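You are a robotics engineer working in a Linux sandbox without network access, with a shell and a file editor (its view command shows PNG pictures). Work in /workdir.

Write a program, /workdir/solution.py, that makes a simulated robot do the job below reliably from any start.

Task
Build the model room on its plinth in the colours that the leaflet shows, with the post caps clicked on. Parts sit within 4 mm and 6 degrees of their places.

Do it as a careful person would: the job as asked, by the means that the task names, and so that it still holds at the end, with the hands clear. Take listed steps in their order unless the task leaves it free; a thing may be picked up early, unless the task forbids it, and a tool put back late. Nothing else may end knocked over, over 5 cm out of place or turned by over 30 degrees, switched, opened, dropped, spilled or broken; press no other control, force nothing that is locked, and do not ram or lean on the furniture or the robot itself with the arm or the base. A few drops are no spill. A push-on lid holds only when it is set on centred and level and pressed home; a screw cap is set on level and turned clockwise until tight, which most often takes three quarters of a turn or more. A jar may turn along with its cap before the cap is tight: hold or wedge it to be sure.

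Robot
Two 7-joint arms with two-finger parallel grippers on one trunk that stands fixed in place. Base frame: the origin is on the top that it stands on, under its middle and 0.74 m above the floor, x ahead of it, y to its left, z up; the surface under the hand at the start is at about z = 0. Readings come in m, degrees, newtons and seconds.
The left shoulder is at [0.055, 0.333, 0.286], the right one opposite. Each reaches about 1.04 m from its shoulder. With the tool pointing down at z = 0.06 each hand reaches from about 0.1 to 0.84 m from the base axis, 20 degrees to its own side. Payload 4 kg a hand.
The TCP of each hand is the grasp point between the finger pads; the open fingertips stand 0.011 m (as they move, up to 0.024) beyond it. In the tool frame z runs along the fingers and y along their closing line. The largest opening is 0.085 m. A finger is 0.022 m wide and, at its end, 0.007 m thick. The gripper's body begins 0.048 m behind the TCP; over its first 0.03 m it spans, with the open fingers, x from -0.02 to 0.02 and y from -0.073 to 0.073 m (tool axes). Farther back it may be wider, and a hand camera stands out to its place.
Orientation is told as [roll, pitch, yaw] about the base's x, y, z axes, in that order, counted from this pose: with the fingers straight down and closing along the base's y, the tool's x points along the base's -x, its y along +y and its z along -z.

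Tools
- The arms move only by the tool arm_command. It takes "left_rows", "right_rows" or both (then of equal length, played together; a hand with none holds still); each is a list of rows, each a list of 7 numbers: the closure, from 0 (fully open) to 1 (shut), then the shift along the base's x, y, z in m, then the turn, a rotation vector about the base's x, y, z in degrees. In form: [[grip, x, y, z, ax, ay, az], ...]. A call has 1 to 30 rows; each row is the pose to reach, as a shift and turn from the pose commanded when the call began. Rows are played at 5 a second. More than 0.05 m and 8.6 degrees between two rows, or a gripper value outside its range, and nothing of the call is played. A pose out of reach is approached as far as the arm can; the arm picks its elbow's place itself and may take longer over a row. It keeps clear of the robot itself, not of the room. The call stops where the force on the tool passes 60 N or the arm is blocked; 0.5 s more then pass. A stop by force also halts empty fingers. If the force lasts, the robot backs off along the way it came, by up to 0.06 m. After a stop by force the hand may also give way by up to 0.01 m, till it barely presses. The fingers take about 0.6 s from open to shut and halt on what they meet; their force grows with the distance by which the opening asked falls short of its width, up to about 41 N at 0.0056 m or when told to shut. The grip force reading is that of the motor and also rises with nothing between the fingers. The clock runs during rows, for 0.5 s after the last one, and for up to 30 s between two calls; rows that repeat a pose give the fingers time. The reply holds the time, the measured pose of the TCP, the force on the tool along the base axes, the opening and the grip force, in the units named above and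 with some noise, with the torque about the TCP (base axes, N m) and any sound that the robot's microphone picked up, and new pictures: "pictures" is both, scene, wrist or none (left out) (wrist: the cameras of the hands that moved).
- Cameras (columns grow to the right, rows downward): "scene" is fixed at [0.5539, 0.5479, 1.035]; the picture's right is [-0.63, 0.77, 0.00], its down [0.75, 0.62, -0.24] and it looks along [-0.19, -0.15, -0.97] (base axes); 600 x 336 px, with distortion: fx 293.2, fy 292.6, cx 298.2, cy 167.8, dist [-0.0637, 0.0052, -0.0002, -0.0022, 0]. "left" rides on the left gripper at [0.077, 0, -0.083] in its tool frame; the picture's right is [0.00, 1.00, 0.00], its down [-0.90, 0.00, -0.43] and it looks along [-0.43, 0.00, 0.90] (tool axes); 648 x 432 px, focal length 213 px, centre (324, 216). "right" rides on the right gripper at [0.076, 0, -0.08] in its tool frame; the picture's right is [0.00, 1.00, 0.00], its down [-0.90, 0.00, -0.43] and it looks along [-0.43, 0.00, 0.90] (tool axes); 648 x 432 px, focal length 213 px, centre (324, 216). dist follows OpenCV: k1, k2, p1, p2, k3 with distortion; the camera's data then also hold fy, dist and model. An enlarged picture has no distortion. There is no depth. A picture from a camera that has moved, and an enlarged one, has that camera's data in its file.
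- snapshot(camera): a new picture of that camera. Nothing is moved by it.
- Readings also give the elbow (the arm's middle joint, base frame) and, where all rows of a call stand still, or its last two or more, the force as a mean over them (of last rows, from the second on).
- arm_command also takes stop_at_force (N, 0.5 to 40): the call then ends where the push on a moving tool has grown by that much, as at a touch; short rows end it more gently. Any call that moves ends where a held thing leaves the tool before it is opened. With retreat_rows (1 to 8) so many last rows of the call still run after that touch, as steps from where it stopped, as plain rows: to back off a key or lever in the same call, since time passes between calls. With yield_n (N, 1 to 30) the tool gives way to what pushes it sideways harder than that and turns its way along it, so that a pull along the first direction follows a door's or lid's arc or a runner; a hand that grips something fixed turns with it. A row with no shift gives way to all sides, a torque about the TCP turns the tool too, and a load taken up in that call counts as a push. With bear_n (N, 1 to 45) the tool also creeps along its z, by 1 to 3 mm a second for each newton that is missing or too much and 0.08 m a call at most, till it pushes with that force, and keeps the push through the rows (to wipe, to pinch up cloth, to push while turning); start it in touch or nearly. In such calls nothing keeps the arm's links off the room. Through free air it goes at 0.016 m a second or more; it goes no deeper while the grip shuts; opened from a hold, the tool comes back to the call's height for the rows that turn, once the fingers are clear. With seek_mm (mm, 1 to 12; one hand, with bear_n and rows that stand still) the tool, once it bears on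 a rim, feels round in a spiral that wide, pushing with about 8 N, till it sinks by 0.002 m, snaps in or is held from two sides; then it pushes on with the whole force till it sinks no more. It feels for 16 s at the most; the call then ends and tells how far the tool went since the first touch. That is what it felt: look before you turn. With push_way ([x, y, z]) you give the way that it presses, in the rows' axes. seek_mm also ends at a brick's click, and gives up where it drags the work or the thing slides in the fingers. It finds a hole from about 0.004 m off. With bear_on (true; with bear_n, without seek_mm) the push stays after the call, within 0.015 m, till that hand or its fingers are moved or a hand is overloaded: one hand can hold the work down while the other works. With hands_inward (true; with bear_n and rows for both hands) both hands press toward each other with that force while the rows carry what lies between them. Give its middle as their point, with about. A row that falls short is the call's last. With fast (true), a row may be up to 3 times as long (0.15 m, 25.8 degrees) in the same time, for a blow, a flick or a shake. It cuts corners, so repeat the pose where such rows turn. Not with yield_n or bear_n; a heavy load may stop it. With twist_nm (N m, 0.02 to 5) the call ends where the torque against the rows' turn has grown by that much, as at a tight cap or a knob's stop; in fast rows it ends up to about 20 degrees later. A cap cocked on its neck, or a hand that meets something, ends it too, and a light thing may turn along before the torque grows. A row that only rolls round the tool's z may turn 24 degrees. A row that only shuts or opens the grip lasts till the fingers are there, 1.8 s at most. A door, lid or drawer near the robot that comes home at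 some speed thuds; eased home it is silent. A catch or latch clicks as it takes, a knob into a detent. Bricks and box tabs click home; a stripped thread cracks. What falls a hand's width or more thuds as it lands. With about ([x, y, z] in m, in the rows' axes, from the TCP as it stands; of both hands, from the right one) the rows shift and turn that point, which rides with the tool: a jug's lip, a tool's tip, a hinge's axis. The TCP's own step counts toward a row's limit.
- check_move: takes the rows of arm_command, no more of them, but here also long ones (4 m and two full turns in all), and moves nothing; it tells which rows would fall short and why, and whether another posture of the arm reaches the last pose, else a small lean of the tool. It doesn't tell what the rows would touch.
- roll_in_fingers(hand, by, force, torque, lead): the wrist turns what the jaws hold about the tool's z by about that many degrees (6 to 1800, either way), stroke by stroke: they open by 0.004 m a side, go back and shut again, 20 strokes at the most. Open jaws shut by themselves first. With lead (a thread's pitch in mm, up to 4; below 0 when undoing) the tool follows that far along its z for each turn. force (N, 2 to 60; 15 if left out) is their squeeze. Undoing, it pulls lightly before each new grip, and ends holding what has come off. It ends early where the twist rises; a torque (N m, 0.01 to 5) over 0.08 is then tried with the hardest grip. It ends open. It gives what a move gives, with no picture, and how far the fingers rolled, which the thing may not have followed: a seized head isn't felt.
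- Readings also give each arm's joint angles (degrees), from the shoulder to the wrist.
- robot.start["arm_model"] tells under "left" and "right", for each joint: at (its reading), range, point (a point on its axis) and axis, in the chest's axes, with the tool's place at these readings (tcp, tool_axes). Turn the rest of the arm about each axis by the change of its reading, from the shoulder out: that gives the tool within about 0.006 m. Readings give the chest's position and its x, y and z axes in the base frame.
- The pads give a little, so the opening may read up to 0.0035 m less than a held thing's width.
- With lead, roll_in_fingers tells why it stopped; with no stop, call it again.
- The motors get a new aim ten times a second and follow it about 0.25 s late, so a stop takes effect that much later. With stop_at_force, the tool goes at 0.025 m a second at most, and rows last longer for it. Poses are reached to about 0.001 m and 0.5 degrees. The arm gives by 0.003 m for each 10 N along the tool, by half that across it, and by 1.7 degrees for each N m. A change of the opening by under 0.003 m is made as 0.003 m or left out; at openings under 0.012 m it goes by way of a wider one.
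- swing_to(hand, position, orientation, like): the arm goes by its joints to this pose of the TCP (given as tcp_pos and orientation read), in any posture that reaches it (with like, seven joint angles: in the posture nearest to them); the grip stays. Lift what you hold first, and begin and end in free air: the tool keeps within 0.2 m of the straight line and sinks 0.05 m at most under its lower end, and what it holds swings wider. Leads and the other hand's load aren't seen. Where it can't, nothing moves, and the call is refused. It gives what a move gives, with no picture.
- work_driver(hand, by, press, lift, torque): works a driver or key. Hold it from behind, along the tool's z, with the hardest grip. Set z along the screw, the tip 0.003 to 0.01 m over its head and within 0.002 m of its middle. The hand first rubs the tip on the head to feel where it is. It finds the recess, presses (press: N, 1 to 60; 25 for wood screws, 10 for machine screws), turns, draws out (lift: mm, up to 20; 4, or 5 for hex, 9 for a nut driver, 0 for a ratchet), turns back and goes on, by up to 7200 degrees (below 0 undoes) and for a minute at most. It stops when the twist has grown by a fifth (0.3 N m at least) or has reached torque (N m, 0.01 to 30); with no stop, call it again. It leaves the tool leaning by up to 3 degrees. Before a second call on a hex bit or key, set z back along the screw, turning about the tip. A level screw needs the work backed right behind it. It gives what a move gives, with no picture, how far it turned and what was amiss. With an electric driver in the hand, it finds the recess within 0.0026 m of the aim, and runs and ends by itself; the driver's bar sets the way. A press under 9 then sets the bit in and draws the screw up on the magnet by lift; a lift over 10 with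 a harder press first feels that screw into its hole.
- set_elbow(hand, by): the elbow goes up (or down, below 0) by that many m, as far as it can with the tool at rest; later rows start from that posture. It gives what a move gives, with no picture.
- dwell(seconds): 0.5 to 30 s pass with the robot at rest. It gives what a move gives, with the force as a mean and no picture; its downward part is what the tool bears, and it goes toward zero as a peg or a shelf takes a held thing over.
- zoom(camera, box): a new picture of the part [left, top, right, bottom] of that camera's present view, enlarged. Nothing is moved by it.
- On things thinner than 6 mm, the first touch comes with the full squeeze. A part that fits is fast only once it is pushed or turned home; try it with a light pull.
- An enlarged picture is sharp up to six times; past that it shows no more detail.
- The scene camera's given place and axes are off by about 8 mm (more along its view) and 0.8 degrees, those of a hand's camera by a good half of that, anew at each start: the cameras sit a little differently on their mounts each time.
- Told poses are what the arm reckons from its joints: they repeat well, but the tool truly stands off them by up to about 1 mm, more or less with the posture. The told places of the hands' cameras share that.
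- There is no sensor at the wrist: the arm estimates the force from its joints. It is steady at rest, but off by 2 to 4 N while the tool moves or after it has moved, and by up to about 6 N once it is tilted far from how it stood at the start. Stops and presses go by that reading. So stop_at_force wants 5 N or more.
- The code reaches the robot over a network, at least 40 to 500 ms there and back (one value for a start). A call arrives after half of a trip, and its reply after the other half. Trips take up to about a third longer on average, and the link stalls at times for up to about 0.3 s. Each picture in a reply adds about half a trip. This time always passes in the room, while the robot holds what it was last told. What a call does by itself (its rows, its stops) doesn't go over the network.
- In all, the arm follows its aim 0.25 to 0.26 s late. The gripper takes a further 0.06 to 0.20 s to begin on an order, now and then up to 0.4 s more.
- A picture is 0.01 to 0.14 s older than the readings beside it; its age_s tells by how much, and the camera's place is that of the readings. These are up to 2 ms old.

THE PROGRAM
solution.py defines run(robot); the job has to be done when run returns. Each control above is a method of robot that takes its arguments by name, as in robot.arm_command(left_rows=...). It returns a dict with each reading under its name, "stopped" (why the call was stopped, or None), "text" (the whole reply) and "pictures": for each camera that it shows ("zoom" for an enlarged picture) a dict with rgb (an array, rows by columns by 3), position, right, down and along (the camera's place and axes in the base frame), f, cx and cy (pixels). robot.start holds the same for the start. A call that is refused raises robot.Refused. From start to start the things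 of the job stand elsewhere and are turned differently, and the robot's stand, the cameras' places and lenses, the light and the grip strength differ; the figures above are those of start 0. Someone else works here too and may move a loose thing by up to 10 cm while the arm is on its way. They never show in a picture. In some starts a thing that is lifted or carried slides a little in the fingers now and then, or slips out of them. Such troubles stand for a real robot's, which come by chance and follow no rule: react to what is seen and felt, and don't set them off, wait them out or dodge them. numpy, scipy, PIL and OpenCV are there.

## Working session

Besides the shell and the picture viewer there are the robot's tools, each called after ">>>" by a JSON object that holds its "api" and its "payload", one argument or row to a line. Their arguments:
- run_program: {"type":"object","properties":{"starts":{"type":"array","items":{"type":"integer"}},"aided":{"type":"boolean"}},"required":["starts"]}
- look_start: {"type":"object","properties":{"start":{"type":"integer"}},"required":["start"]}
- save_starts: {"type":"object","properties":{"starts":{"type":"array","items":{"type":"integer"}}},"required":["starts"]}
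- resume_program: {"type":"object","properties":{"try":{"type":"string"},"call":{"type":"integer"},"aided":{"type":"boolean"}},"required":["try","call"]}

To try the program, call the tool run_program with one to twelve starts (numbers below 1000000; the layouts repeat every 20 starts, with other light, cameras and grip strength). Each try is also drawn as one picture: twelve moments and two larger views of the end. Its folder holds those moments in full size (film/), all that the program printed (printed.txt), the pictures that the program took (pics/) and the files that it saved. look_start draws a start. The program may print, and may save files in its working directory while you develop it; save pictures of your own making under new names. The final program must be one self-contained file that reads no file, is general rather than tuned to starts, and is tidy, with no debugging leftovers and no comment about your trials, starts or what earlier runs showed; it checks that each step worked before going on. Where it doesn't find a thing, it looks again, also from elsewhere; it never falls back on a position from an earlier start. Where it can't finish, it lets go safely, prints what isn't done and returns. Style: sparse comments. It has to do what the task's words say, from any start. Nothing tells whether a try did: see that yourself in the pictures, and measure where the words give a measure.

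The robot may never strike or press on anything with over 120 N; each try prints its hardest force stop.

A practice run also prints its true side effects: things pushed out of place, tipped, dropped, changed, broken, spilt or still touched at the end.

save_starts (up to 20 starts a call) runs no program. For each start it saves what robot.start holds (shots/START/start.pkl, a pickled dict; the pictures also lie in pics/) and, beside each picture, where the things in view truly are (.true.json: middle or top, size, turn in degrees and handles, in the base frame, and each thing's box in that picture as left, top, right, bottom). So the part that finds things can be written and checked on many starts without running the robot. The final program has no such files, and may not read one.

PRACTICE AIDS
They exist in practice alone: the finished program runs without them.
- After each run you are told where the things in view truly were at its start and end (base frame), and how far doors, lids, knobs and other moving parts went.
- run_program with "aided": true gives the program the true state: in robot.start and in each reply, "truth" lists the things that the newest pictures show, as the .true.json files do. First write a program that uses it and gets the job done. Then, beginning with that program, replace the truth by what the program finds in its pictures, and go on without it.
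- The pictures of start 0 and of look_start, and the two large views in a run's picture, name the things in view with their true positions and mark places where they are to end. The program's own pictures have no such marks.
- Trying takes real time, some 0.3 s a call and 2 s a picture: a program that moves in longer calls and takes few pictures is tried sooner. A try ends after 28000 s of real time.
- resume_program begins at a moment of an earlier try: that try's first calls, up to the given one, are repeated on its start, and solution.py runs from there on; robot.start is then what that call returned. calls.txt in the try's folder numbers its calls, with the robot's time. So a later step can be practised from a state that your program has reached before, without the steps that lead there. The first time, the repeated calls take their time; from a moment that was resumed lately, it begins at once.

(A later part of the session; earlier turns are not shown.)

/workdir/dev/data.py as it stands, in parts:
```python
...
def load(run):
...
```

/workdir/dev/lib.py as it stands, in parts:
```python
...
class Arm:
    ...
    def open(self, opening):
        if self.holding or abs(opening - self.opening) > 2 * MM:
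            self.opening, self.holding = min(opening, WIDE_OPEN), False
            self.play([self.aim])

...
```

```bash
cd /workdir && sed -n 1,330p dev/src/p7_build.py
```

```text
# ---------------------------------------------------------------- building

ASIDES = [frame(np.array([x, y, 0]) * MM) for x, y in ((0, 0), (0, 0), (0, 0.6), (0, -0.6), (0.8, 0), (-0.8, 0))]


def posts_of(target):
    """The names of the posts that a part at this place of the plinth goes between or onto."""
    return [name for name, shape, T in STEPS if shape is POST and np.linalg.norm((T - target)[:2, 3]) < 0.08]


def anyhow(grip):
    """The cost of what comes after a grip that only has to get a part into the open."""
    return 0.0


def entry_height(shape, target):
    """How far over its seat a part first meets what it goes into."""
    if shape is POST:
        return TENON
    return POST_TOP + (shape is CAP) * PEG.size[2] + shape.size[2] / 2 - target[2, 3]


Thing = collections.namedtuple('Thing', 'shape pose')


class Builder(Bench):
    def __init__(self, robot):
        super().__init__(robot)
        self.shunned, self.nudged = [], []
        self.station = self.grasped = self.lost = self.lent = self.released = None
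        self.tops = {name: np.r_[T[:2, 3], POST_TOP] for name, shape, T in STEPS if shape is POST}

    def seat(self, shape, target):
        """Where a part ends and where it enters, with the posts standing as they were seen."""
        seat = self.plinth @ target
        entry = shifted(seat, entry_height(shape, target) * Z)
        if shape is not POST:
            tops = [apply(self.plinth, self.tops[name]) for name in posts_of(target)]
            entry[:2, 3] = np.mean(tops, 0)[:2]
            if shape is CAP:
                seat[:2, 3] = entry[:2, 3]
            else:
                entry[:3, :3] = turn(Z, (heading(tops[1] - tops[0]) - heading(seat[:3, 0]) + 90) % 180 - 90) @ seat[:3, :3]
        return seat, entry

    def best_setting(self, shape, target, tool, width):
        """Cost, flip and height of release for putting a part in its place with the tool at this pose on it."""
        seat = self.seat(shape, target)[0]
        room, best = self.room().around(seat[:3, 3]), (np.inf, None, 0)
        for flip in shape.flips[::2 if shape is CAP else 1]:
            T = seat @ flip @ tool
            if T[2, 2] < -0.6 and abs(T[2, 1]) < 0.2:
                for early in (0, 0.008, 0.016, 0.024, 0.034) if shape.size[0] > 0.1 else (0,):
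                    if early / 0.02 < best[0]:
                        cost = room.strain(self.arm, shifted(T, early * Z), width + 8 * MM, rises=(0, 0.015, 0.04, 0.07))
                        best = min(best, (cost + early / 0.02, flip, early), key=lambda option: option[0])
        return best

    def rank(self, fit):
        """Low for a part that is best taken next: well seen, and in the model's way."""
        return np.interp(apart(fit.pose, self.plinth[:3, 3]), (0.1, 0.14, 0.38, 0.6), (-1, 0, 0, 0.8)) - fit.quality

    def locate(self, shape):
        """A loose part of this shape, freshly seen from close by; one that got lost on the way comes first."""
        for again in range(4):
            tried, fits = [], sorted(self.loose + self.leads, key=self.rank)
            known = [fit for fit in fits if fit.shape is shape or (fit.shape.colour == shape.colour and fit.quality < 0.7)]
            if again and shape.kind in PANELS:
                known += [fit for fit in fits if fit.shape.kind in PANELS and fit.quality > 0.55]
            for place in [self.lost] * (self.lost is not None) + [fit.pose[:3, 3] for fit in known]:
                if len(tried) < 4 and all(np.linalg.norm((place - p)[:2]) > 0.06 for p in tried):
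                    tried.append(place)
                    self.inspect(place, LOOKOUT + 0.07 * (again % 2))
                    self.lost = None
                    near = [thing for thing in self.loose
                            if thing.shape is shape and thing.quality > 0.65 and apart(thing.pose, place) < 0.08]
                    if near:
                        return max(near, key=lambda thing: thing.quality - 3 * apart(thing.pose, place))
            if not any(thing.shape is shape and thing.quality > 0.65 for thing in self.loose) or again:
                self.sweep()
        raise Trouble(f'no {shape.colour} {shape.kind} was found')

    def drag(self, T, shift, force):
        """Presses with the shut fingers at this pose and slides what lies under them."""
        arm = self.arm
        arm.opening = 0.0
        self.travel(shifted(T, 0.018 * Z))
        if arm.touch(shifted(T, -0.008 * Z)):
            arm.move(arm.aim, shifted(arm.aim, shift), step=0.005, bear_n=force, push_way=[0, 0, -1])
        arm.move(shifted(arm.aim, 0.04 * Z), step=0.01)

    def pull_plinth(self):
        """Slides the plinth outward where it stands too near the arm to be worked on."""
        clutter = self.clutter()
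        for _ in range(4):
            self.station = self.plinth
            shift, room = choose_shift(self.arm, self.plinth, clutter, self.loose), self.room()
            if np.linalg.norm(shift) < 0.016:
                return
            spots = [self.plinth[:3, 3] + DECK * Z + ahead * unit(shift) for ahead in (0.075, 0.06, 0.04)]
            cost, T = cheapest((cost + 0.3 * i, T) for i, spot in enumerate(spots) for cost, T in [choose_touch(self.arm, room, spot)])
            if cost == np.inf:
                raise Trouble('the plinth is out of reach')
            self.drag(T, shift, 20)
            self.plinth = shifted(self.plinth, shift)
            self.find_plinth()

    def plinth_strayed(self):
        return gap(self.plinth, self.station)[0] > 0.015

    def pick(self, thing, pose, grip, opening, spread=None):
        """Closes the fingers on a part, after a last look at it."""
        arm, shape = self.arm, thing.shape
        T = pose @ grip.tool
        way = approach(T)
        overlap = (apply(pose, shape.skin) @ way).max() - (apply(T, arm.skin(opening)[0]) @ way).min()
        rise = overlap + 0.012
        arm.opening = opening
        self.travel(shifted(T, rise * way))
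        self.shunned.append(T)
        view = self.look(outline(shape, pose, 0.012))
        if spread is None:
            upright = np.abs(pose[2, :3]) > 0.7
            spread = leeway(np.where(upright, 0.5, 4), np.where(upright & (shape is not CAP), 3, 0.3))
        fit = Fit(shape, pose, [view], spread, self.screens(thing) + self.stands + PLINTH.boxes.at(self.plinth), (6, 4) + FINE)
        if fit.count > 15 and (fit.quality < 0.4 or gap(fit.pose, pose)[0] > 2 * spread[:3].max()):
            raise Trouble(f'the {shape.kind} is not where it was')
        T = fit.pose @ grip.tool
        arm.reach(shifted(T, rise * way))
        if arm.touch(T) and gap(arm.pose, T)[0] > np.clip(overlap - 4 * MM, 2 * MM, 8 * MM):
            arm.move(shifted(arm.aim, rise * way))
            raise Trouble(f'the fingers met something beside the {shape.kind}')
        if abs(arm.grip() - grip.width + 1 * MM) > 3 * MM:
            arm.open(opening)
            arm.move(shifted(arm.aim, rise * way))
            raise Trouble(f'the fingers did not close on the {shape.kind}')
        self.shunned, self.nudged, self.prop = [], [], Boxes()
        self.grasped = inv(arm.pose) @ fit.pose
        self.held = shape, self.grasped

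    def meeting(self, roll=0):
        """The helper's pose when a part changes hands: level, and pointing at the working arm's side."""
        side = np.sign(self.arm.shoulder[1])
        return frame((self.arm.shoulder[0] + 0.32, 0.1 * side, 0.28), turn(Y, roll) @ axes(-side * X, side * Y))

    def best_handover(self, shape, tool, width):
        """Cost, helper's pose and helper's grip for passing on a part that is held with the tool at this pose on it."""
        options, width_there = [], shape.size[1] + 0.03
        for roll in range(-135, 136, 45):
            H = self.meeting(roll)
            hand = Room((finger_boxes(width_there) + palm_boxes(width_there) + self.helper.rigid).at(H))
            for grip in helper_grips(shape) if self.helper.ease(H) > 5 else ():
                T = H @ inv(grip) @ tool
                if T[2, 2] < -0.6:
                    options.append((hand.strain(self.arm, T, width + 0.016), H, grip))
        return cheapest(options)

    def hand_over(self):
        """Passes the part to the helper, which turns it upright."""
        arm, helper, shape = self.arm, self.helper, self.held[0]
        cost, H, grip = (*self.best_handover(shape, inv(self.held[1]), arm.width), None)[:3]
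        if cost == np.inf:
            raise Askew(f'the {shape.kind} cannot be passed on')
        self.travel(H @ inv(grip) @ inv(self.held[1]))
        helper.opening = shape.size[1] + 0.03
        self.travel(H @ frame(-0.1 * Z), helper)
        self.measure_hold([self.look(outline(shape, arm.pose @ self.held[1], 0.014))])
        H = arm.pose @ self.held[1] @ grip
        helper.reach(H @ frame(-0.04 * Z))
        helper.feel(H, 7)
        if abs(helper.grip() - shape.size[1] + 1 * MM) > 3 * MM:
            helper.open(WIDE_OPEN / 2 + 0.01)
            raise Trouble(f'the other hand did not get the {shape.kind}')
        self.lent, self.held = (shape, inv(helper.pose) @ arm.pose @ self.held[1]), None
        arm.open(arm.width + 0.014)
        arm.reach(shifted(arm.aim, 0.08 * approach(arm.aim)), step=0.02)

    def take_back(self, target):
        helper, (shape, hold) = self.helper, self.lent
        helper.reach(self.meeting())
        self.other_hand = helper.front() + helper.rigid.at(helper.pose)
        thing = Thing(shape, helper.pose @ hold)
        plan = self.plan_grip(thing, lambda grip: self.best_setting(shape, target, grip.tool, grip.width)[0])
        if not plan:
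            raise Trouble(f'the {shape.kind} cannot be taken back')
        self.pick(thing, *plan[1:], leeway((4, 2, 6), (1, 4, 2)) if shape is not POST else leeway((4, 2, 6), (1, 4, 1)))
        helper.open(helper.width + 0.02)

    def withdraw_helper(self):
        helper = self.helper
        self.lent, self.other_hand = None, Boxes()
        if helper.aim[2, 2] > -0.5:
            helper.open(helper.width + 0.02)
            helper.move(helper.aim @ frame(-0.09 * Z), step=0.02)
        self.park(helper)

    def best_rest(self, tool, width):
        """Cost and tool pose for setting a cap down on the plinth's floor: nearly upright, or else squarely on its side."""
        room, options = self.room().around(self.plinth[:3, 3]), []
        cap, fingers = apply(inv(tool), CAP.skin), self.arm.skin(width)[0]
        for yaw, pitch, spot in itertools.product(range(0, 360, 30), range(-66, 67, 4), (0.015, 0.04)):
            R = tool_down(yaw, pitch)
            tilt = angle(R @ tool[2, :3], Z)
            if tilt < 32 or 85 < tilt < 91:
                place = apply(self.plinth, np.array([spot, -spot, DECK])) - R @ inv(tool)[:3, 3] * (1, 1, 0)
                height = max(0.5 * MM - (cap @ R[2]).min(), 2 * MM - (fingers @ R[2]).min())
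                options.append(((tilt / 20) ** 2 if tilt < 32 else 9, frame(place + height * Z, R)))
        best = np.inf, None
        for cost, T in sorted(options, key=lambda option: option[0]):
            if cost < best[0]:
                best = cheapest([best, (cost + room.strain(self.arm, T, width + 8 * MM), T)])
        return best

    def set_down(self):
        arm = self.arm
        cost, T = self.best_rest(inv(self.held[1]), arm.width)
        if cost == np.inf:
            raise Askew('the cap cannot be set down')
        self.travel(shifted(T, 0.02 * Z))
        arm.feel(T, 7)
        self.lost = (arm.pose @ self.held[1])[:3, 3]
        self.let_go()

    def measure_hold(self, views, height=None):
        """Finds how the part sits in the fingers now; it may have slid, rolled or swivelled. A touch tells its height."""
        shape, tool = self.held[0], self.arm.pose
        pose, closing = tool @ self.grasped, np.abs(self.grasped[1, :3]) > 0.7
        if height is not None:
            pose[2, 3] = height
        upright, pads = np.abs(pose[2, :3]) > 0.7, self.arm.tip() - 0.011 * tool[:3, 2]
        slack = 0.7 if shape.kind in GROOVED else 1.5
        spread = leeway(np.where(closing, 1, np.where(upright, 2 * slack if height is None else 0.3, slack)), np.where(closing, 4, 0.4))
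        rolls, doubt = ((0, -4, 4), 25) if shape is CAP else ((0,), 6)
        fits, depth = [], (apply(pose, shape.skin) - self.arm.tip())[:, 2].max() / MM
        for slides, swivels, enough in (((0, 4, 8, 13), (0, -5, 5, -12, 12), 0.65),
                                        ((0, 8, 16), (0, -10, 10, -22, 22, -32, 32, -44, 44), 0.42),
                                        (np.arange(depth, 16, -5), (0, -5, 5, -12, 12), 0.65)):
            for slid, swivel, rolled in itertools.product(slides if height is None else (0,), swivels, rolls):
                start = turned(shifted(pose, (rolled * np.cross(Z, tool[:3, 1]) - slid * Z) * MM), turn(tool[:3, 1], swivel), pads)
                fits.append(Fit(shape, start, views, spread, self.structure() + self.other_hand, (4,) + FINE,
                                pivot=apply(inv(start), pads)))
            fit = max(fits, key=lambda fit: fit.match - np.dot(gap(fit.pose, pose), (doubt, 0.004)))
            if fit.match > (0.8 if shape.kind in PANELS else enough):
                self.held = shape, inv(tool) @ fit.pose
                return fit
        raise Askew(f'the {shape.kind} has shifted too far in the fingers')

    def measure_pegs(self, names, views, held=Boxes()):
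        """Finds the tops of the posts, which may lean in their sockets."""
        for name in names:
            guess = self.plinth @ frame(self.tops[name])
            fit = Fit(PEG, guess, views, leeway((2, 2, 0.1), 0.01), self.screens(name) + held, (4,) + FINE)
            if fit.score > 0.55 and fit.count > 20:
                self.tops[name] = apply(inv(self.plinth), fit.pose[:3, 3])

    def measure_all(self, target, detail, height=None):
        """Looks at the held part and its place together; False if the plinth is not where it was."""
        shape, hold = self.held
        whole = np.vstack([outline(shape, self.arm.pose @ hold, 0.014), outline(PLINTH, self.plinth, 0)])
        views = [self.look(whole), self.look(detail)]
        self.measure_hold(views, height)
        held = shape.boxes.at(self.arm.pose @ self.held[1]).grown(0.5 * MM)
        if not self.track_plinth(views, held=held):
            return False
        if shape is not POST:
            self.measure_pegs(posts_of(target), views, held)
        return True

    def tool_poses(self, target, flip):
        """The tool with the held part at its seat and at its entry."""
        return [T @ flip @ inv(self.held[1]) for T in self.seat(self.held[0], target)]

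    def hover(self, target, flip):
        """Where the held part waits to go in: a panel or rail with the wooden floor behind its far end, to show it well."""
        entry, shape = self.tool_poses(target, flip)[1], self.held[0]
        if shape.kind not in GROOVED:
            return shifted(entry, (0.028 if shape is CAP else 0.02) * Z)
        inward, ahead = self.plinth[:3, :3] @ unit(target[:3, 3] * (-1, -1, 0)), unit(entry[:3, 0] * (1, 1, 0))
        sight = (entry @ (self.held[1] - self.arm.camera.mount))[:3, 3] + shape.size[0] / 2 * ahead
        back = np.clip(0.016 - POST_TOP * (sight @ ahead) / sight[2], 0, 0.04)
        options = [shifted(entry, 0.028 * Z + share * (0.045 * inward - back * ahead)) for share in (1, 0.67, 0)]
        return max(options, key=lambda T: self.arm.ease(T) > 2)

    def line_up(self, target, flip):
        """Holds the part ready to go in, going by pictures that show both it and its entry."""
        arm, shape = self.arm, self.held[0]
        for _ in range(6):
            self.travel(self.hover(target, flip))
            seen = np.vstack([outline(shape, T, 0.014) for T in (arm.pose @ self.held[1], self.seat(shape, target)[1])])
            if shape.kind in GROOVED:
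                ahead = (seen - arm.pose[:3, 3]) @ unit(arm.pose[:3, 0] * (1, 1, 0))
                seen = seen[ahead > np.median(ahead)]
            if not self.measure_all(target, seen):
                self.find_plinth()
                continue
            distance, degrees = gap(self.hover(target, flip), arm.pose)
            if distance < 8 * MM and degrees < 2.5:
                return
        raise Trouble(f'the {shape.kind} could not be lined up')

    def plant(self, target, flip):
        """Stands the post beside its socket, where it can be measured best, and feels it in from there."""
        arm = self.arm
        entry = self.tool_poses(target, flip)[1]
        beside = shifted(entry, -4 * MM * unit(entry[:3, 0] * (1, 1, 0)))
        arm.reach(shifted(beside, 0.014 * Z))
        if not arm.touch(shifted(beside, -0.03 * Z)):
            return False
        rim = (self.seat(POST, target)[1] @ flip @ inv(self.grasped))[2, 3]
        if arm.pose[2, 3] > rim - 5 * MM:
            rim, foot = arm.pose[2, 3], self.plinth @ shifted(target, (DECK + 0.01 - target[2, 3]) * Z)
            if not self.measure_all(target, outline(CAP, foot, 0.012), target[2, 3] + TENON):
                return False
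            entry = self.tool_poses(target, flip)[1]
            if gap(entry, arm.aim)[1] > 9:
                return False
            arm.move(shifted(arm.aim, 0.009 * Z), shifted(entry, 0.006 * Z), shifted(entry, 0.002 * Z), step=0.004)
        arm.seek()
        return rim - arm.pose[2, 3] > 0.009

    def slide_in(self, target, flip, early):
        """Lowers a panel or rail down the grooves; False if it catches."""
        seat, entry = self.tool_poses(target, flip)
        total = entry[2, 3] - seat[2, 3]
        depths = np.r_[-0.016, -0.011, 0.005, 0.011, 0.017, np.arange(0.032, total - early - 0.01, 0.02)]
        depths = np.r_[depths, total - (early or np.arange(0.006, -0.012, -0.004))]
        poses = [blend(entry, seat, np.clip(depth / total, 0, 1)) for depth in depths]
        poses = [shifted(T, (entry[2, 3] - depth - T[2, 3]) * Z) for T, depth in zip(poses, depths)]
```

```bash
cd /workdir && sed -n 331,622p dev/src/p7_build.py
```

```text
        self.arm.reach(poses[0])
        self.arm.sink(poses[1:])
        return self.arm.pose[2, 3] - seat[2, 3] < early + 0.014

    def set_on(self, target, flip):
        """Lowers a cap onto its peg; False if it stands on top of the peg or meets nothing."""
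        seat, entry = self.tool_poses(target, flip)
        self.arm.reach(shifted(entry, 0.016 * Z))
        heights = np.r_[0.019, np.arange(0.008, -0.012, -0.003)]
        return not self.arm.sink([shifted(seat, height * Z) for height in heights]) and self.arm.pose[2, 3] < seat[2, 3] + 5 * MM

    def let_go(self):
        arm = self.arm
        arm.open(arm.width + 9 * MM)
        self.held = None
        arm.move(shifted(arm.aim, 0.045 * approach(arm.aim)), step=0.015)

    def put(self, target):
        """Lowers the held part into its place and lets go; tells whether it was let go before it was home."""
        arm, shape = self.arm, self.held[0]
        for aside in ASIDES:
            cost, flip, early = self.best_setting(shape, target, inv(self.held[1]), arm.width)
            if cost == np.inf:
                raise Trouble(f'the hand has no room to put the {shape.kind} in')
            self.line_up(target, flip)
            flip = flip @ aside
            if self.plant(target, flip) if shape is POST else (
                    self.set_on(target, flip) if shape is CAP else self.slide_in(target, flip, early)):
                self.let_go()
                return early > 0
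            arm.move(shifted(arm.aim, (self.tool_poses(target, flip)[1][2, 3] + 0.02 - arm.aim[2, 3]) * Z), step=0.008)
        raise Askew(f'the {shape.kind} would not go in')

    def survey(self):
        """Views of the model from three sides."""
        region = np.vstack([outline(PLINTH, shifted(self.plinth, z * Z), 0) for z in (0, 0.16)])
        views = self.circle(self.plinth[:3, 3], region)
        if not self.track_plinth(views):
            self.find_plinth()
            views = self.circle(self.plinth[:3, 3], None)
        return views

    def find_in_place(self, name, shape, target, views):
        """The part's pose on the plinth, if it is at its place or straight over it."""
        seat, screens = self.plinth @ target, self.screens(name) + PLINTH.boxes.at(self.plinth)
        if shape is CAP:
            heights = (0, 0.005)
        else:
            heights = (0, 0.008) if shape is POST else np.arange(0, 0.05, 0.008)
        fits = [Fit(shape, shifted(seat, h * Z), views, leeway((2, 2, 4), 3), screens, (5,) + FINE) for h in heights]
        fit = max(fits, key=lambda fit: fit.quality - 3 * gap(fit.pose, seat)[0])
        pose = inv(self.plinth) @ fit.pose
        off, tilt = np.linalg.norm((pose - target)[:2, 3]), angle(pose[:3, 2], Z)
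        if fit.quality > 0.55 and off < (6 if shape is CAP else 3) * MM and tilt < 12:
            return pose
        if shape is POST:
            peg = Fit(PEG, self.plinth @ frame(self.tops[name]), views, leeway((2, 2, 1), 0.01), screens, (4,) + FINE)
            if peg.score > 0.7 and peg.count > 30 and abs(peg.pose[2, 3] - POST_TOP) < 2 * MM:
                return target
        return None

    def press_home(self, shape, target, pose):
        """Pushes a part down with the shut fingers; tells how much too high it is then."""
        arm = self.arm
        home, top = (apply(self.plinth @ T, shape.size / 2 * Z) for T in (target, pose))
        cost, T = choose_touch(arm, self.room().around(home), home)
        if cost == np.inf:
            raise Trouble(f'the hand has no room to press the {shape.kind} home')
        T = shifted(T, (top - home) * (1, 1, 0))
        arm.opening = 0.0
        self.travel(shifted(T, (top[2] - home[2] + 0.014) * Z))
        if not arm.touch(shifted(T, -0.007 * Z)):
            raise Trouble(f'the fingers did not meet the {shape.kind}')
        if shape is CAP and arm.tip()[2] - home[2] > 5 * MM:
            return arm.tip()[2] - home[2]
        return arm.press(50 if shape is CAP else 12, home) - home[2]

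    def plan_grip(self, thing, *purposes):
        """A grip for the first purpose that has one; if need be, one that leaves it to touch to find what is in the way."""
        for tray_height, purpose in itertools.product((TRAY, BARE_TRAY, 0.0), purposes):
            room = self.room(thing, wary=tray_height > 0).around(thing.pose[:3, 3], tray_height)
            plan = choose_grip(self.arm, room, thing.shape, thing.pose, purpose, self.shunned)
            if plan:
                return plan
        return None

    def note_prop(self, thing):
        """A panel that leans steeply has something behind its upper edge, whether or not that was seen."""
        pose, (length, thickness, height) = thing.pose, thing.shape.size
        up, points = pose[:3, 2] * np.sign(pose[2, 2]), apply(pose, thing.shape.skin)
        if thing.shape.kind in PANELS and 0.35 < up[2] < 0.94 and abs(pose[2, 0]) < 0.3 and pose[2, 3] > 0.03:
            if self.room(thing, wary=False).boxes.distance(points[points[:, 2] > pose[2, 3]]).min() > 4 * MM:
                top = pose[:3, 3] + height / 2 * up
                self.prop = Boxes((0, thickness, 0), (length / 2, thickness / 2, top[2] + 8 * MM)).at(
                    frame(top * (1, 1, 0), turn(Z, heading(up) - 90)))

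    def slide(self, thing, shift, room):
        """Drags a part that lies flat; False where the hand has no room for that."""
        points = apply(thing.pose, thing.shape.skin)
        top = np.r_[points.mean(0)[:2], points[:, 2].max()] + 2 * MM * unit(shift)
        for above in (-1 * MM, 6 * MM):  # if they can, the fingertips bear on this part alone
            cost, T = choose_touch(self.arm, room.along(shift), top, above)
            if cost < np.inf:
                self.drag(T, shift, 7)
                return True
        return False

    def shove(self, thing, shift, room):
        """Pushes a part from behind; False where the hand has no room for that."""
        arm, stroke = self.arm, choose_shove(self.arm, room, thing, shift)
        if stroke is None:
            return False
        T, arm.opening = stroke
        over = (apply(thing.pose, thing.shape.skin)[:, 2].max() - T[2, 3] + 0.036) * Z
        self.travel(shifted(T, over))
        if not arm.touch(T):
            arm.feel(shifted(T, shift + 8 * MM * unit(shift)), 12)
            arm.move(shifted(arm.aim, -5 * MM * unit(shift)))
        arm.move(shifted(arm.aim, over), step=0.01)
        return True

    def nudge(self, thing):
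        """Moves a part to where the hand can take it, or else toward open space; False where there is no such move."""
        points, room = apply(thing.pose, thing.shape.skin), self.room(thing, wary=False).around(thing.pose[:3, 3], 0.0)
        lying, upright, options = np.ptp(points[:, 2]) < 0.035, thing.pose[2, 2] > 0.98, []
        for cost, shift in nudges(thing, room.boxes):
            lengthwise = abs(unit(shift) @ thing.pose[:3, 0]) > 0.9
            if lying or (lengthwise if thing.shape.kind in PANELS else not upright):
                plan = choose_grip(self.arm, room, thing.shape, shifted(thing.pose, shift), anyhow, ())
                if plan or lying or not upright:
                    cost += plan[0] if plan else 30 - 300 * room.boxes.distance(points + shift).mean()
                    for extra, push in ((0, self.shove), (3, self.slide))[:1 + lying]:
                        tries = sum(push == before and angle(shift, way) < 45 for before, way in self.nudged)
                        options.append((cost + extra + 6 * tries, push, shift))
        for _, push, shift in sorted(options, key=lambda option: option[0]):
            if push(thing, shift, room):
                self.nudged.append((push, shift))
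                self.lost, self.shunned = thing.pose[:3, 3] + shift, []
                return True
        return False

    def take_up(self, shape, target):
        """Lifts a loose part: so that it can go straight to its place, or else be turned, or at least be laid in the open."""
        def straight(grip):
            return self.best_setting(shape, target, grip.tool, grip.width)[0]

        def turning(grip):
            return (self.best_rest(grip.tool, grip.width) if shape is CAP else self.best_handover(shape, grip.tool, grip.width))[0]

        first = self.locate(shape)
        self.note_prop(first)
        others = [thing for thing in self.loose if thing.shape is shape and thing is not first and thing.quality > 0.9]
        for purposes, thing in itertools.product(((straight, turning), (anyhow,)), [first] + sorted(others, key=self.rank)):
            plan = self.plan_grip(thing, *purposes)
            if plan:
                break
        if not plan or len(self.shunned) > 4:
            if any(self.nudge(hemmed) for hemmed in [first] + others if hemmed.quality > 0.8):
                raise Trouble(f'the {shape.kind} had to be slid clear first')
        if not plan:
            raise Trouble(f'the hand has no room to take the {shape.kind}')
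        self.pick(thing, *plan[1:])
        self.loose.remove(thing)
        self.arm.move(shifted(self.arm.aim, 0.028 * Z), step=0.01)

    def fetch(self, shape, target):
        """Ends with a part in the hand, held so that it can be put in its place."""
        for _ in range(4):
            if self.helper.holding:
                self.take_back(target)
                self.withdraw_helper()
            if not self.held:
                if self.plinth_strayed():
                    self.sweep()
                    self.pull_plinth()
                self.take_up(shape, target)
            if self.best_setting(shape, target, inv(self.held[1]), self.arm.width)[0] < np.inf:
                return
            if self.plinth_strayed():
                raise Askew(f'the plinth has moved to where the {shape.kind} cannot go in')
            self.set_down() if shape is CAP else self.hand_over()
        raise Trouble(f'the {shape.kind} could not be turned')

    def settle(self, name, shape, target, early):
        """Checks a part that was let go, and pushes it home where it needs that."""
        views = self.survey()
        pose = self.find_in_place(name, shape, target, views)
        if pose is None:
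            self.released = None
            raise Trouble(f'the {shape.kind} is not in its place')
        if shape is CAP or (shape is not POST and (early or pose[2, 3] - target[2, 3] > 1.5 * MM)):
            proud = self.press_home(shape, target, pose)
            if shape is CAP and proud < 2.5 * MM and not self.link.clicks:
                self.press_home(shape, target, target)
            if proud > 2.5 * MM and not (shape is CAP and self.link.clicks):
                self.released = None
                raise Trouble(f'the {shape.kind} does not go home')
        self.built[name] = shape, target
        if shape is not CAP:
            self.measure_pegs([post for post in self.tops if post in self.built], views)

    def do(self, name, shape, target):
        if self.released is None:
            self.fetch(shape, target)
            self.link.clicks = 0
            self.released = self.put(target)
            self.lost = apply(self.plinth, target[:3, 3])
        self.settle(name, shape, target, self.released)
        self.released = self.lost = None

    def put_aside(self, arm):
        """Lays what the hand holds on a bare patch of table."""
        spots = level_grid(self.plinth[:3, 3], 0.46, 0.02, 0).reshape(-1, 3)
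        spots = np.array([p for p in spots if 0.27 < self.arm.radius(p) < 0.62 and 0.27 < arm.radius(p) < 0.7
                          and min(other.radius(p) for other in (self.arm, self.helper) if other is not arm) > 0.42])
        space = np.minimum(cKDTree(self.clutter()).query(spots)[0], PLINTH.boxes.at(self.plinth).distance(spots))
        spot = spots[np.argmax(np.minimum(space, 0.13) - 0.05 * np.linalg.norm(spots - arm.aim[:3, 3], axis=1))]
        T = frame(spot + 0.03 * Z, tool_down(arm.azimuth(spot) + 180))
        self.travel(shifted(T, 0.29 * Z), arm)
        arm.reach(shifted(T, 0.14 * Z), step=0.012)
        arm.sink([shifted(T, height * Z) for height in np.arange(0.135, 0, -0.004)])
        arm.open(WIDE_OPEN)
        self.held, self.lent, self.lost, self.other_hand = None, None, spot, Boxes()
        arm.reach(shifted(T, 0.2 * Z))

    def recover(self, afresh):
        """After a trouble: notes where a dropped part may be and lifts the hands clear; afresh, it empties them too."""
        arm, helper = self.arm, self.helper
        if self.held and not arm.holding:
            self.lost, self.held = arm.pose[:3, 3], None
        if self.lent and not helper.holding and not self.held:
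            self.lost = helper.pose[:3, 3]
        if self.held or not helper.holding:
            self.withdraw_helper()
        if not self.held:
            arm.open(arm.width + 9 * MM)
        arm.move(shifted(arm.aim, np.clip(LOOKOUT - arm.aim[2, 3], 0.03 * (arm.aim[2, 3] < 0.36), 1) * Z), step=0.02)
        if afresh and helper.holding:
            self.park(arm)
            self.put_aside(helper)
            self.park(helper)
        elif afresh and self.held:
            self.put_aside(arm)
        if afresh and any(apart(thing.pose, self.plinth[:3, 3]) < 0.14 for thing in self.loose):
            self.inspect(self.plinth[:3, 3])

    def persist(self, name, step, attempts):
        """Tries a step until it works; False if it never does."""
        trouble = None
        for attempt in range(attempts):
            try:
                if trouble:
                    self.recover(isinstance(trouble, Askew) or attempt % 3 == 0)
                step()
                return True
            except Trouble as fresh:
                trouble = fresh
                print(f'{name}: {trouble}')
        return False

    def check(self):
        """Looks the model over, rights caps that lean, and forgets what is not in its place."""
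        for last in (False, False, True):
            views = self.survey()
            poses = {name: self.find_in_place(name, shape, target, views) if shape.kind in ('wall', 'cap') else target
                     for name, (shape, target) in self.built.items()}
            leaning = [name for name, pose in poses.items()
                       if pose is not None and self.built[name][0] is CAP and gap(pose, self.built[name][1])[0] > 3 * MM]
            if last or not leaning:
                self.built = {name: part for name, part in self.built.items() if poses[name] is not None}
                return
            for name in leaning:
                self.press_home(*self.built[name], poses[name])

    def leave(self):
        if self.held or self.helper.holding:
            self.recover(True)
        for arm in (self.helper, self.arm):
            self.park(arm)


def run(robot):
    job = Builder(robot)
    if job.persist('looking round', job.set_up, 3):
        job.persist('plinth', job.pull_plinth, 2)
        for step in STEPS:
            if not job.persist(step[0], functools.partial(job.do, *step), 16):
                break
        job.persist('last check', job.check, 2)
    job.persist('hands', job.leave, 3)
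    missing = [name for name, _, _ in STEPS if name not in job.built]
    print('Not done: ' + ', '.join(missing) if missing else 'The model room is built.')
```

```bash
cd /workdir && ls shots/1 shots/1/pics && python3 - <<'E'
import json,glob
for s in range(20):
    d={}
    for f in glob.glob(f'shots/{s}/pics/*.true.json'):
        j=json.load(open(f))
        for t in (j['things'] if isinstance(j,dict) and 'things' in j else j):
            d[t['name']]=t
    for n,t in d.items():
        if 'leaf' in n: print(s,{k:v for k,v in t.items() if k!='box'})
E
cat dev/t97.py; cat dev/sm.sh; cat dev/t90.py
```

```text
shots/1:
pics
start.pkl

shots/1/pics:
000_left.json
000_left.png
000_left.true.json
000_right.json
000_right.png
000_right.true.json
000_scene.json
000_scene.png
000_scene.true.json
1 {'name': 'leaflet', 'centre': [0.647, 0.355, 0.133], 'size': [0.42, 0.193, 0.265], 'yaw': -92.0, 'tilt': 0, 'foot_top_z': [0.0, 0.265]}
from t90 import *
import re,os
def cases():
    for d in sorted(glob.glob('/workdir/runs/0[34]*')):
        if not (os.path.exists(d+'/log.txt') and os.path.exists(d+'/meta.pkl')): continue
        n=None; got=[]
        for line in open(d+'/log.txt'):
            m=re.match(r'\[(\d+)\]\s*inspect ->',line)
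            if m: n=int(m[1]); continue
            if line.startswith('['): n=None
            m=re.match(r'\s+rail/whi q([\d.]+) s[\d.]+ n\d+ \(([-\d.,]+)\)y([-\d.]+)t([\d.]+) true\(([-\d,]+)\)',line)
            if m and n:
                p,t=np.array(eval(m[2])),np.array(eval(m[5])); tilt=float(m[4])
                real=np.linalg.norm(p-t)<12
                regular=real and abs(t[2]-15)<1
                if (tilt in (0,90,180)) and float(m[1])>.6: got.append((n,float(m[1]),p,float(m[3]),tilt,real,regular))
        if got: yield os.path.basename(d),got
def feats(pose,views,screens):
    out=[]
    for pts in ([(x,0,0) for x in (73,79,85)],[(-x,0,0) for x in (73,79,85)]):
        P=apply(pose,np.array(pts)*MM); w=[]
        for v in views:
            px,ins=v.project(P); w.append(sample(v.tint('white'),px[ins&~(screens+v.hand).hides(v.eye,P,np.inf)]))
        w=np.concatenate(w); out.append(w.sum()/(len(w)+1))
    side=unit(np.cross(Z,pose[:3,0]))
    for s in (1,-1):
        P=np.array([pose[:3,3]+x*pose[:3,0]+s*y*side for x in np.arange(-.06,.061,.02) for y in (.02,.03,.04,.05)]); w=[]
        for v in views:
            px,ins=v.project(P); w.append(sample(v.tint('white'),px[ins&~(screens+v.hand).hides(v.eye,P,np.inf)]))
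        w=np.concatenate(w); out.append(w.sum()/(len(w)+1))
    return max(out[:2]),max(out[2:])
if __name__=='__main__':
    rows=[];k=0
    for run,got in cases():
        k+=1
        got=[g for g in got if not g[6] or (k%8==0 and g is got[0])]
        if not got: continue
        seen=[]; 
        try: b,V=bench(run,got[0][0])
        except Exception as e: continue
        for n,q,p,yaw,tilt,real,regular in got:
            if sum(np.linalg.norm(p-s)<15 for s in seen)>1 or n not in V: continue
            seen.append(p); ns=[m for m in V if m<=n][-3:]; m=V[n].m
            scr=PLINTH.boxes.at(m['plinth'])+sum((s.boxes.at(m['plinth']@T) for nm,s,T in STEPS if nm in m['built']),Boxes())
            e,s=feats(frame(p*MM,turn(Z,yaw)@turn(X,tilt)),[V[i] for i in ns],scr)
            rows.append((real,q,round(float(e),2),round(float(s),2),run,n,p.round().tolist()))
    pickle.dump(rows,open('t97.pkl','wb'))
    R=[r for r in rows if r[0]]; print('real',len(R),'q min',sorted(r[1] for r in R)[:6])
    for r in sorted(R,key=lambda r:-r[2])[:5]+sorted(R,key=lambda r:-r[3])[:4]: print('  ',r[1:])
    G=[r for r in rows if not r[0]]; print('ghost',len(G))
    for r in sorted(G,key=lambda r:-r[1])[:36]: print('  ',r[1:])
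#!/bin/bash
# sm.sh RUNPREFIX : troubles and scores
for d in /workdir/runs/$1*; do echo "## $(basename $d) calls $(wc -l < $d/calls.txt) insp $(grep -c 'inspect ->' $d/log.txt) sweeps $(grep -c 'sweep ->' $d/log.txt) minhold $(grep -o 'measure_hold -> [a-z]*/[a-z]* q[0-9.]*' $d/log.txt | awk '{k=substr($3,1,4); q=substr($4,2); if(!(k in m)||q<m[k])m[k]=q} END{for(k in m)printf "%s%s ",k,m[k]}')"
grep -h "!!\|SCORE\|-> False\|NONE\|Error\|put_aside ->\|set_down ->\|hand_over ->\|\] *drag" $d/log.txt | cut -c1-${2:-150}; done
from t27 import *
def bench(run,n,side='left'):
    V=run_views(run); m=V[n].m
    st=pickle.load(open(f'/workdir/shots/{int(run.split("start")[1])%20}/start.pkl','rb'))
    r=FakeRobot(); r.start=st; b=Builder(r)
    if m['side']=='right': b.arm,b.helper=b.helper,b.arm
    b.plinth=m['plinth']; b.built={k:(s,T) for k,s,T in STEPS if k in m['built']}
    return b,V
def show(fs):
    for f in fs: print('  ',f.shape.kind,f.shape.colour,round(f.quality,2),np.round(f.pose[:3,3]*1e3,1),round(heading(f.pose[:3,0]),1),round(angle(f.pose[:3,2],Z),1))
if __name__=='__main__':
    b,V=bench('046_start7',73); ns=[n for n in V if 66<n<=73]; print(ns)
    views=[V[n] for n in ns]; place=np.array([.279,.59,.162])
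    known=b.structure(); hull=Hull(views,{'white'},place,.17,BORDER.at(b.plinth)+known)
    for m,w in hull.bars(): print(np.round(m*1e3),np.round(w,2))
    show(b.detect(views,place,.17))
    tile([cv2.resize(v.rgb[...,::-1],None,fx=.75,fy=.75) for v in views],3)
```

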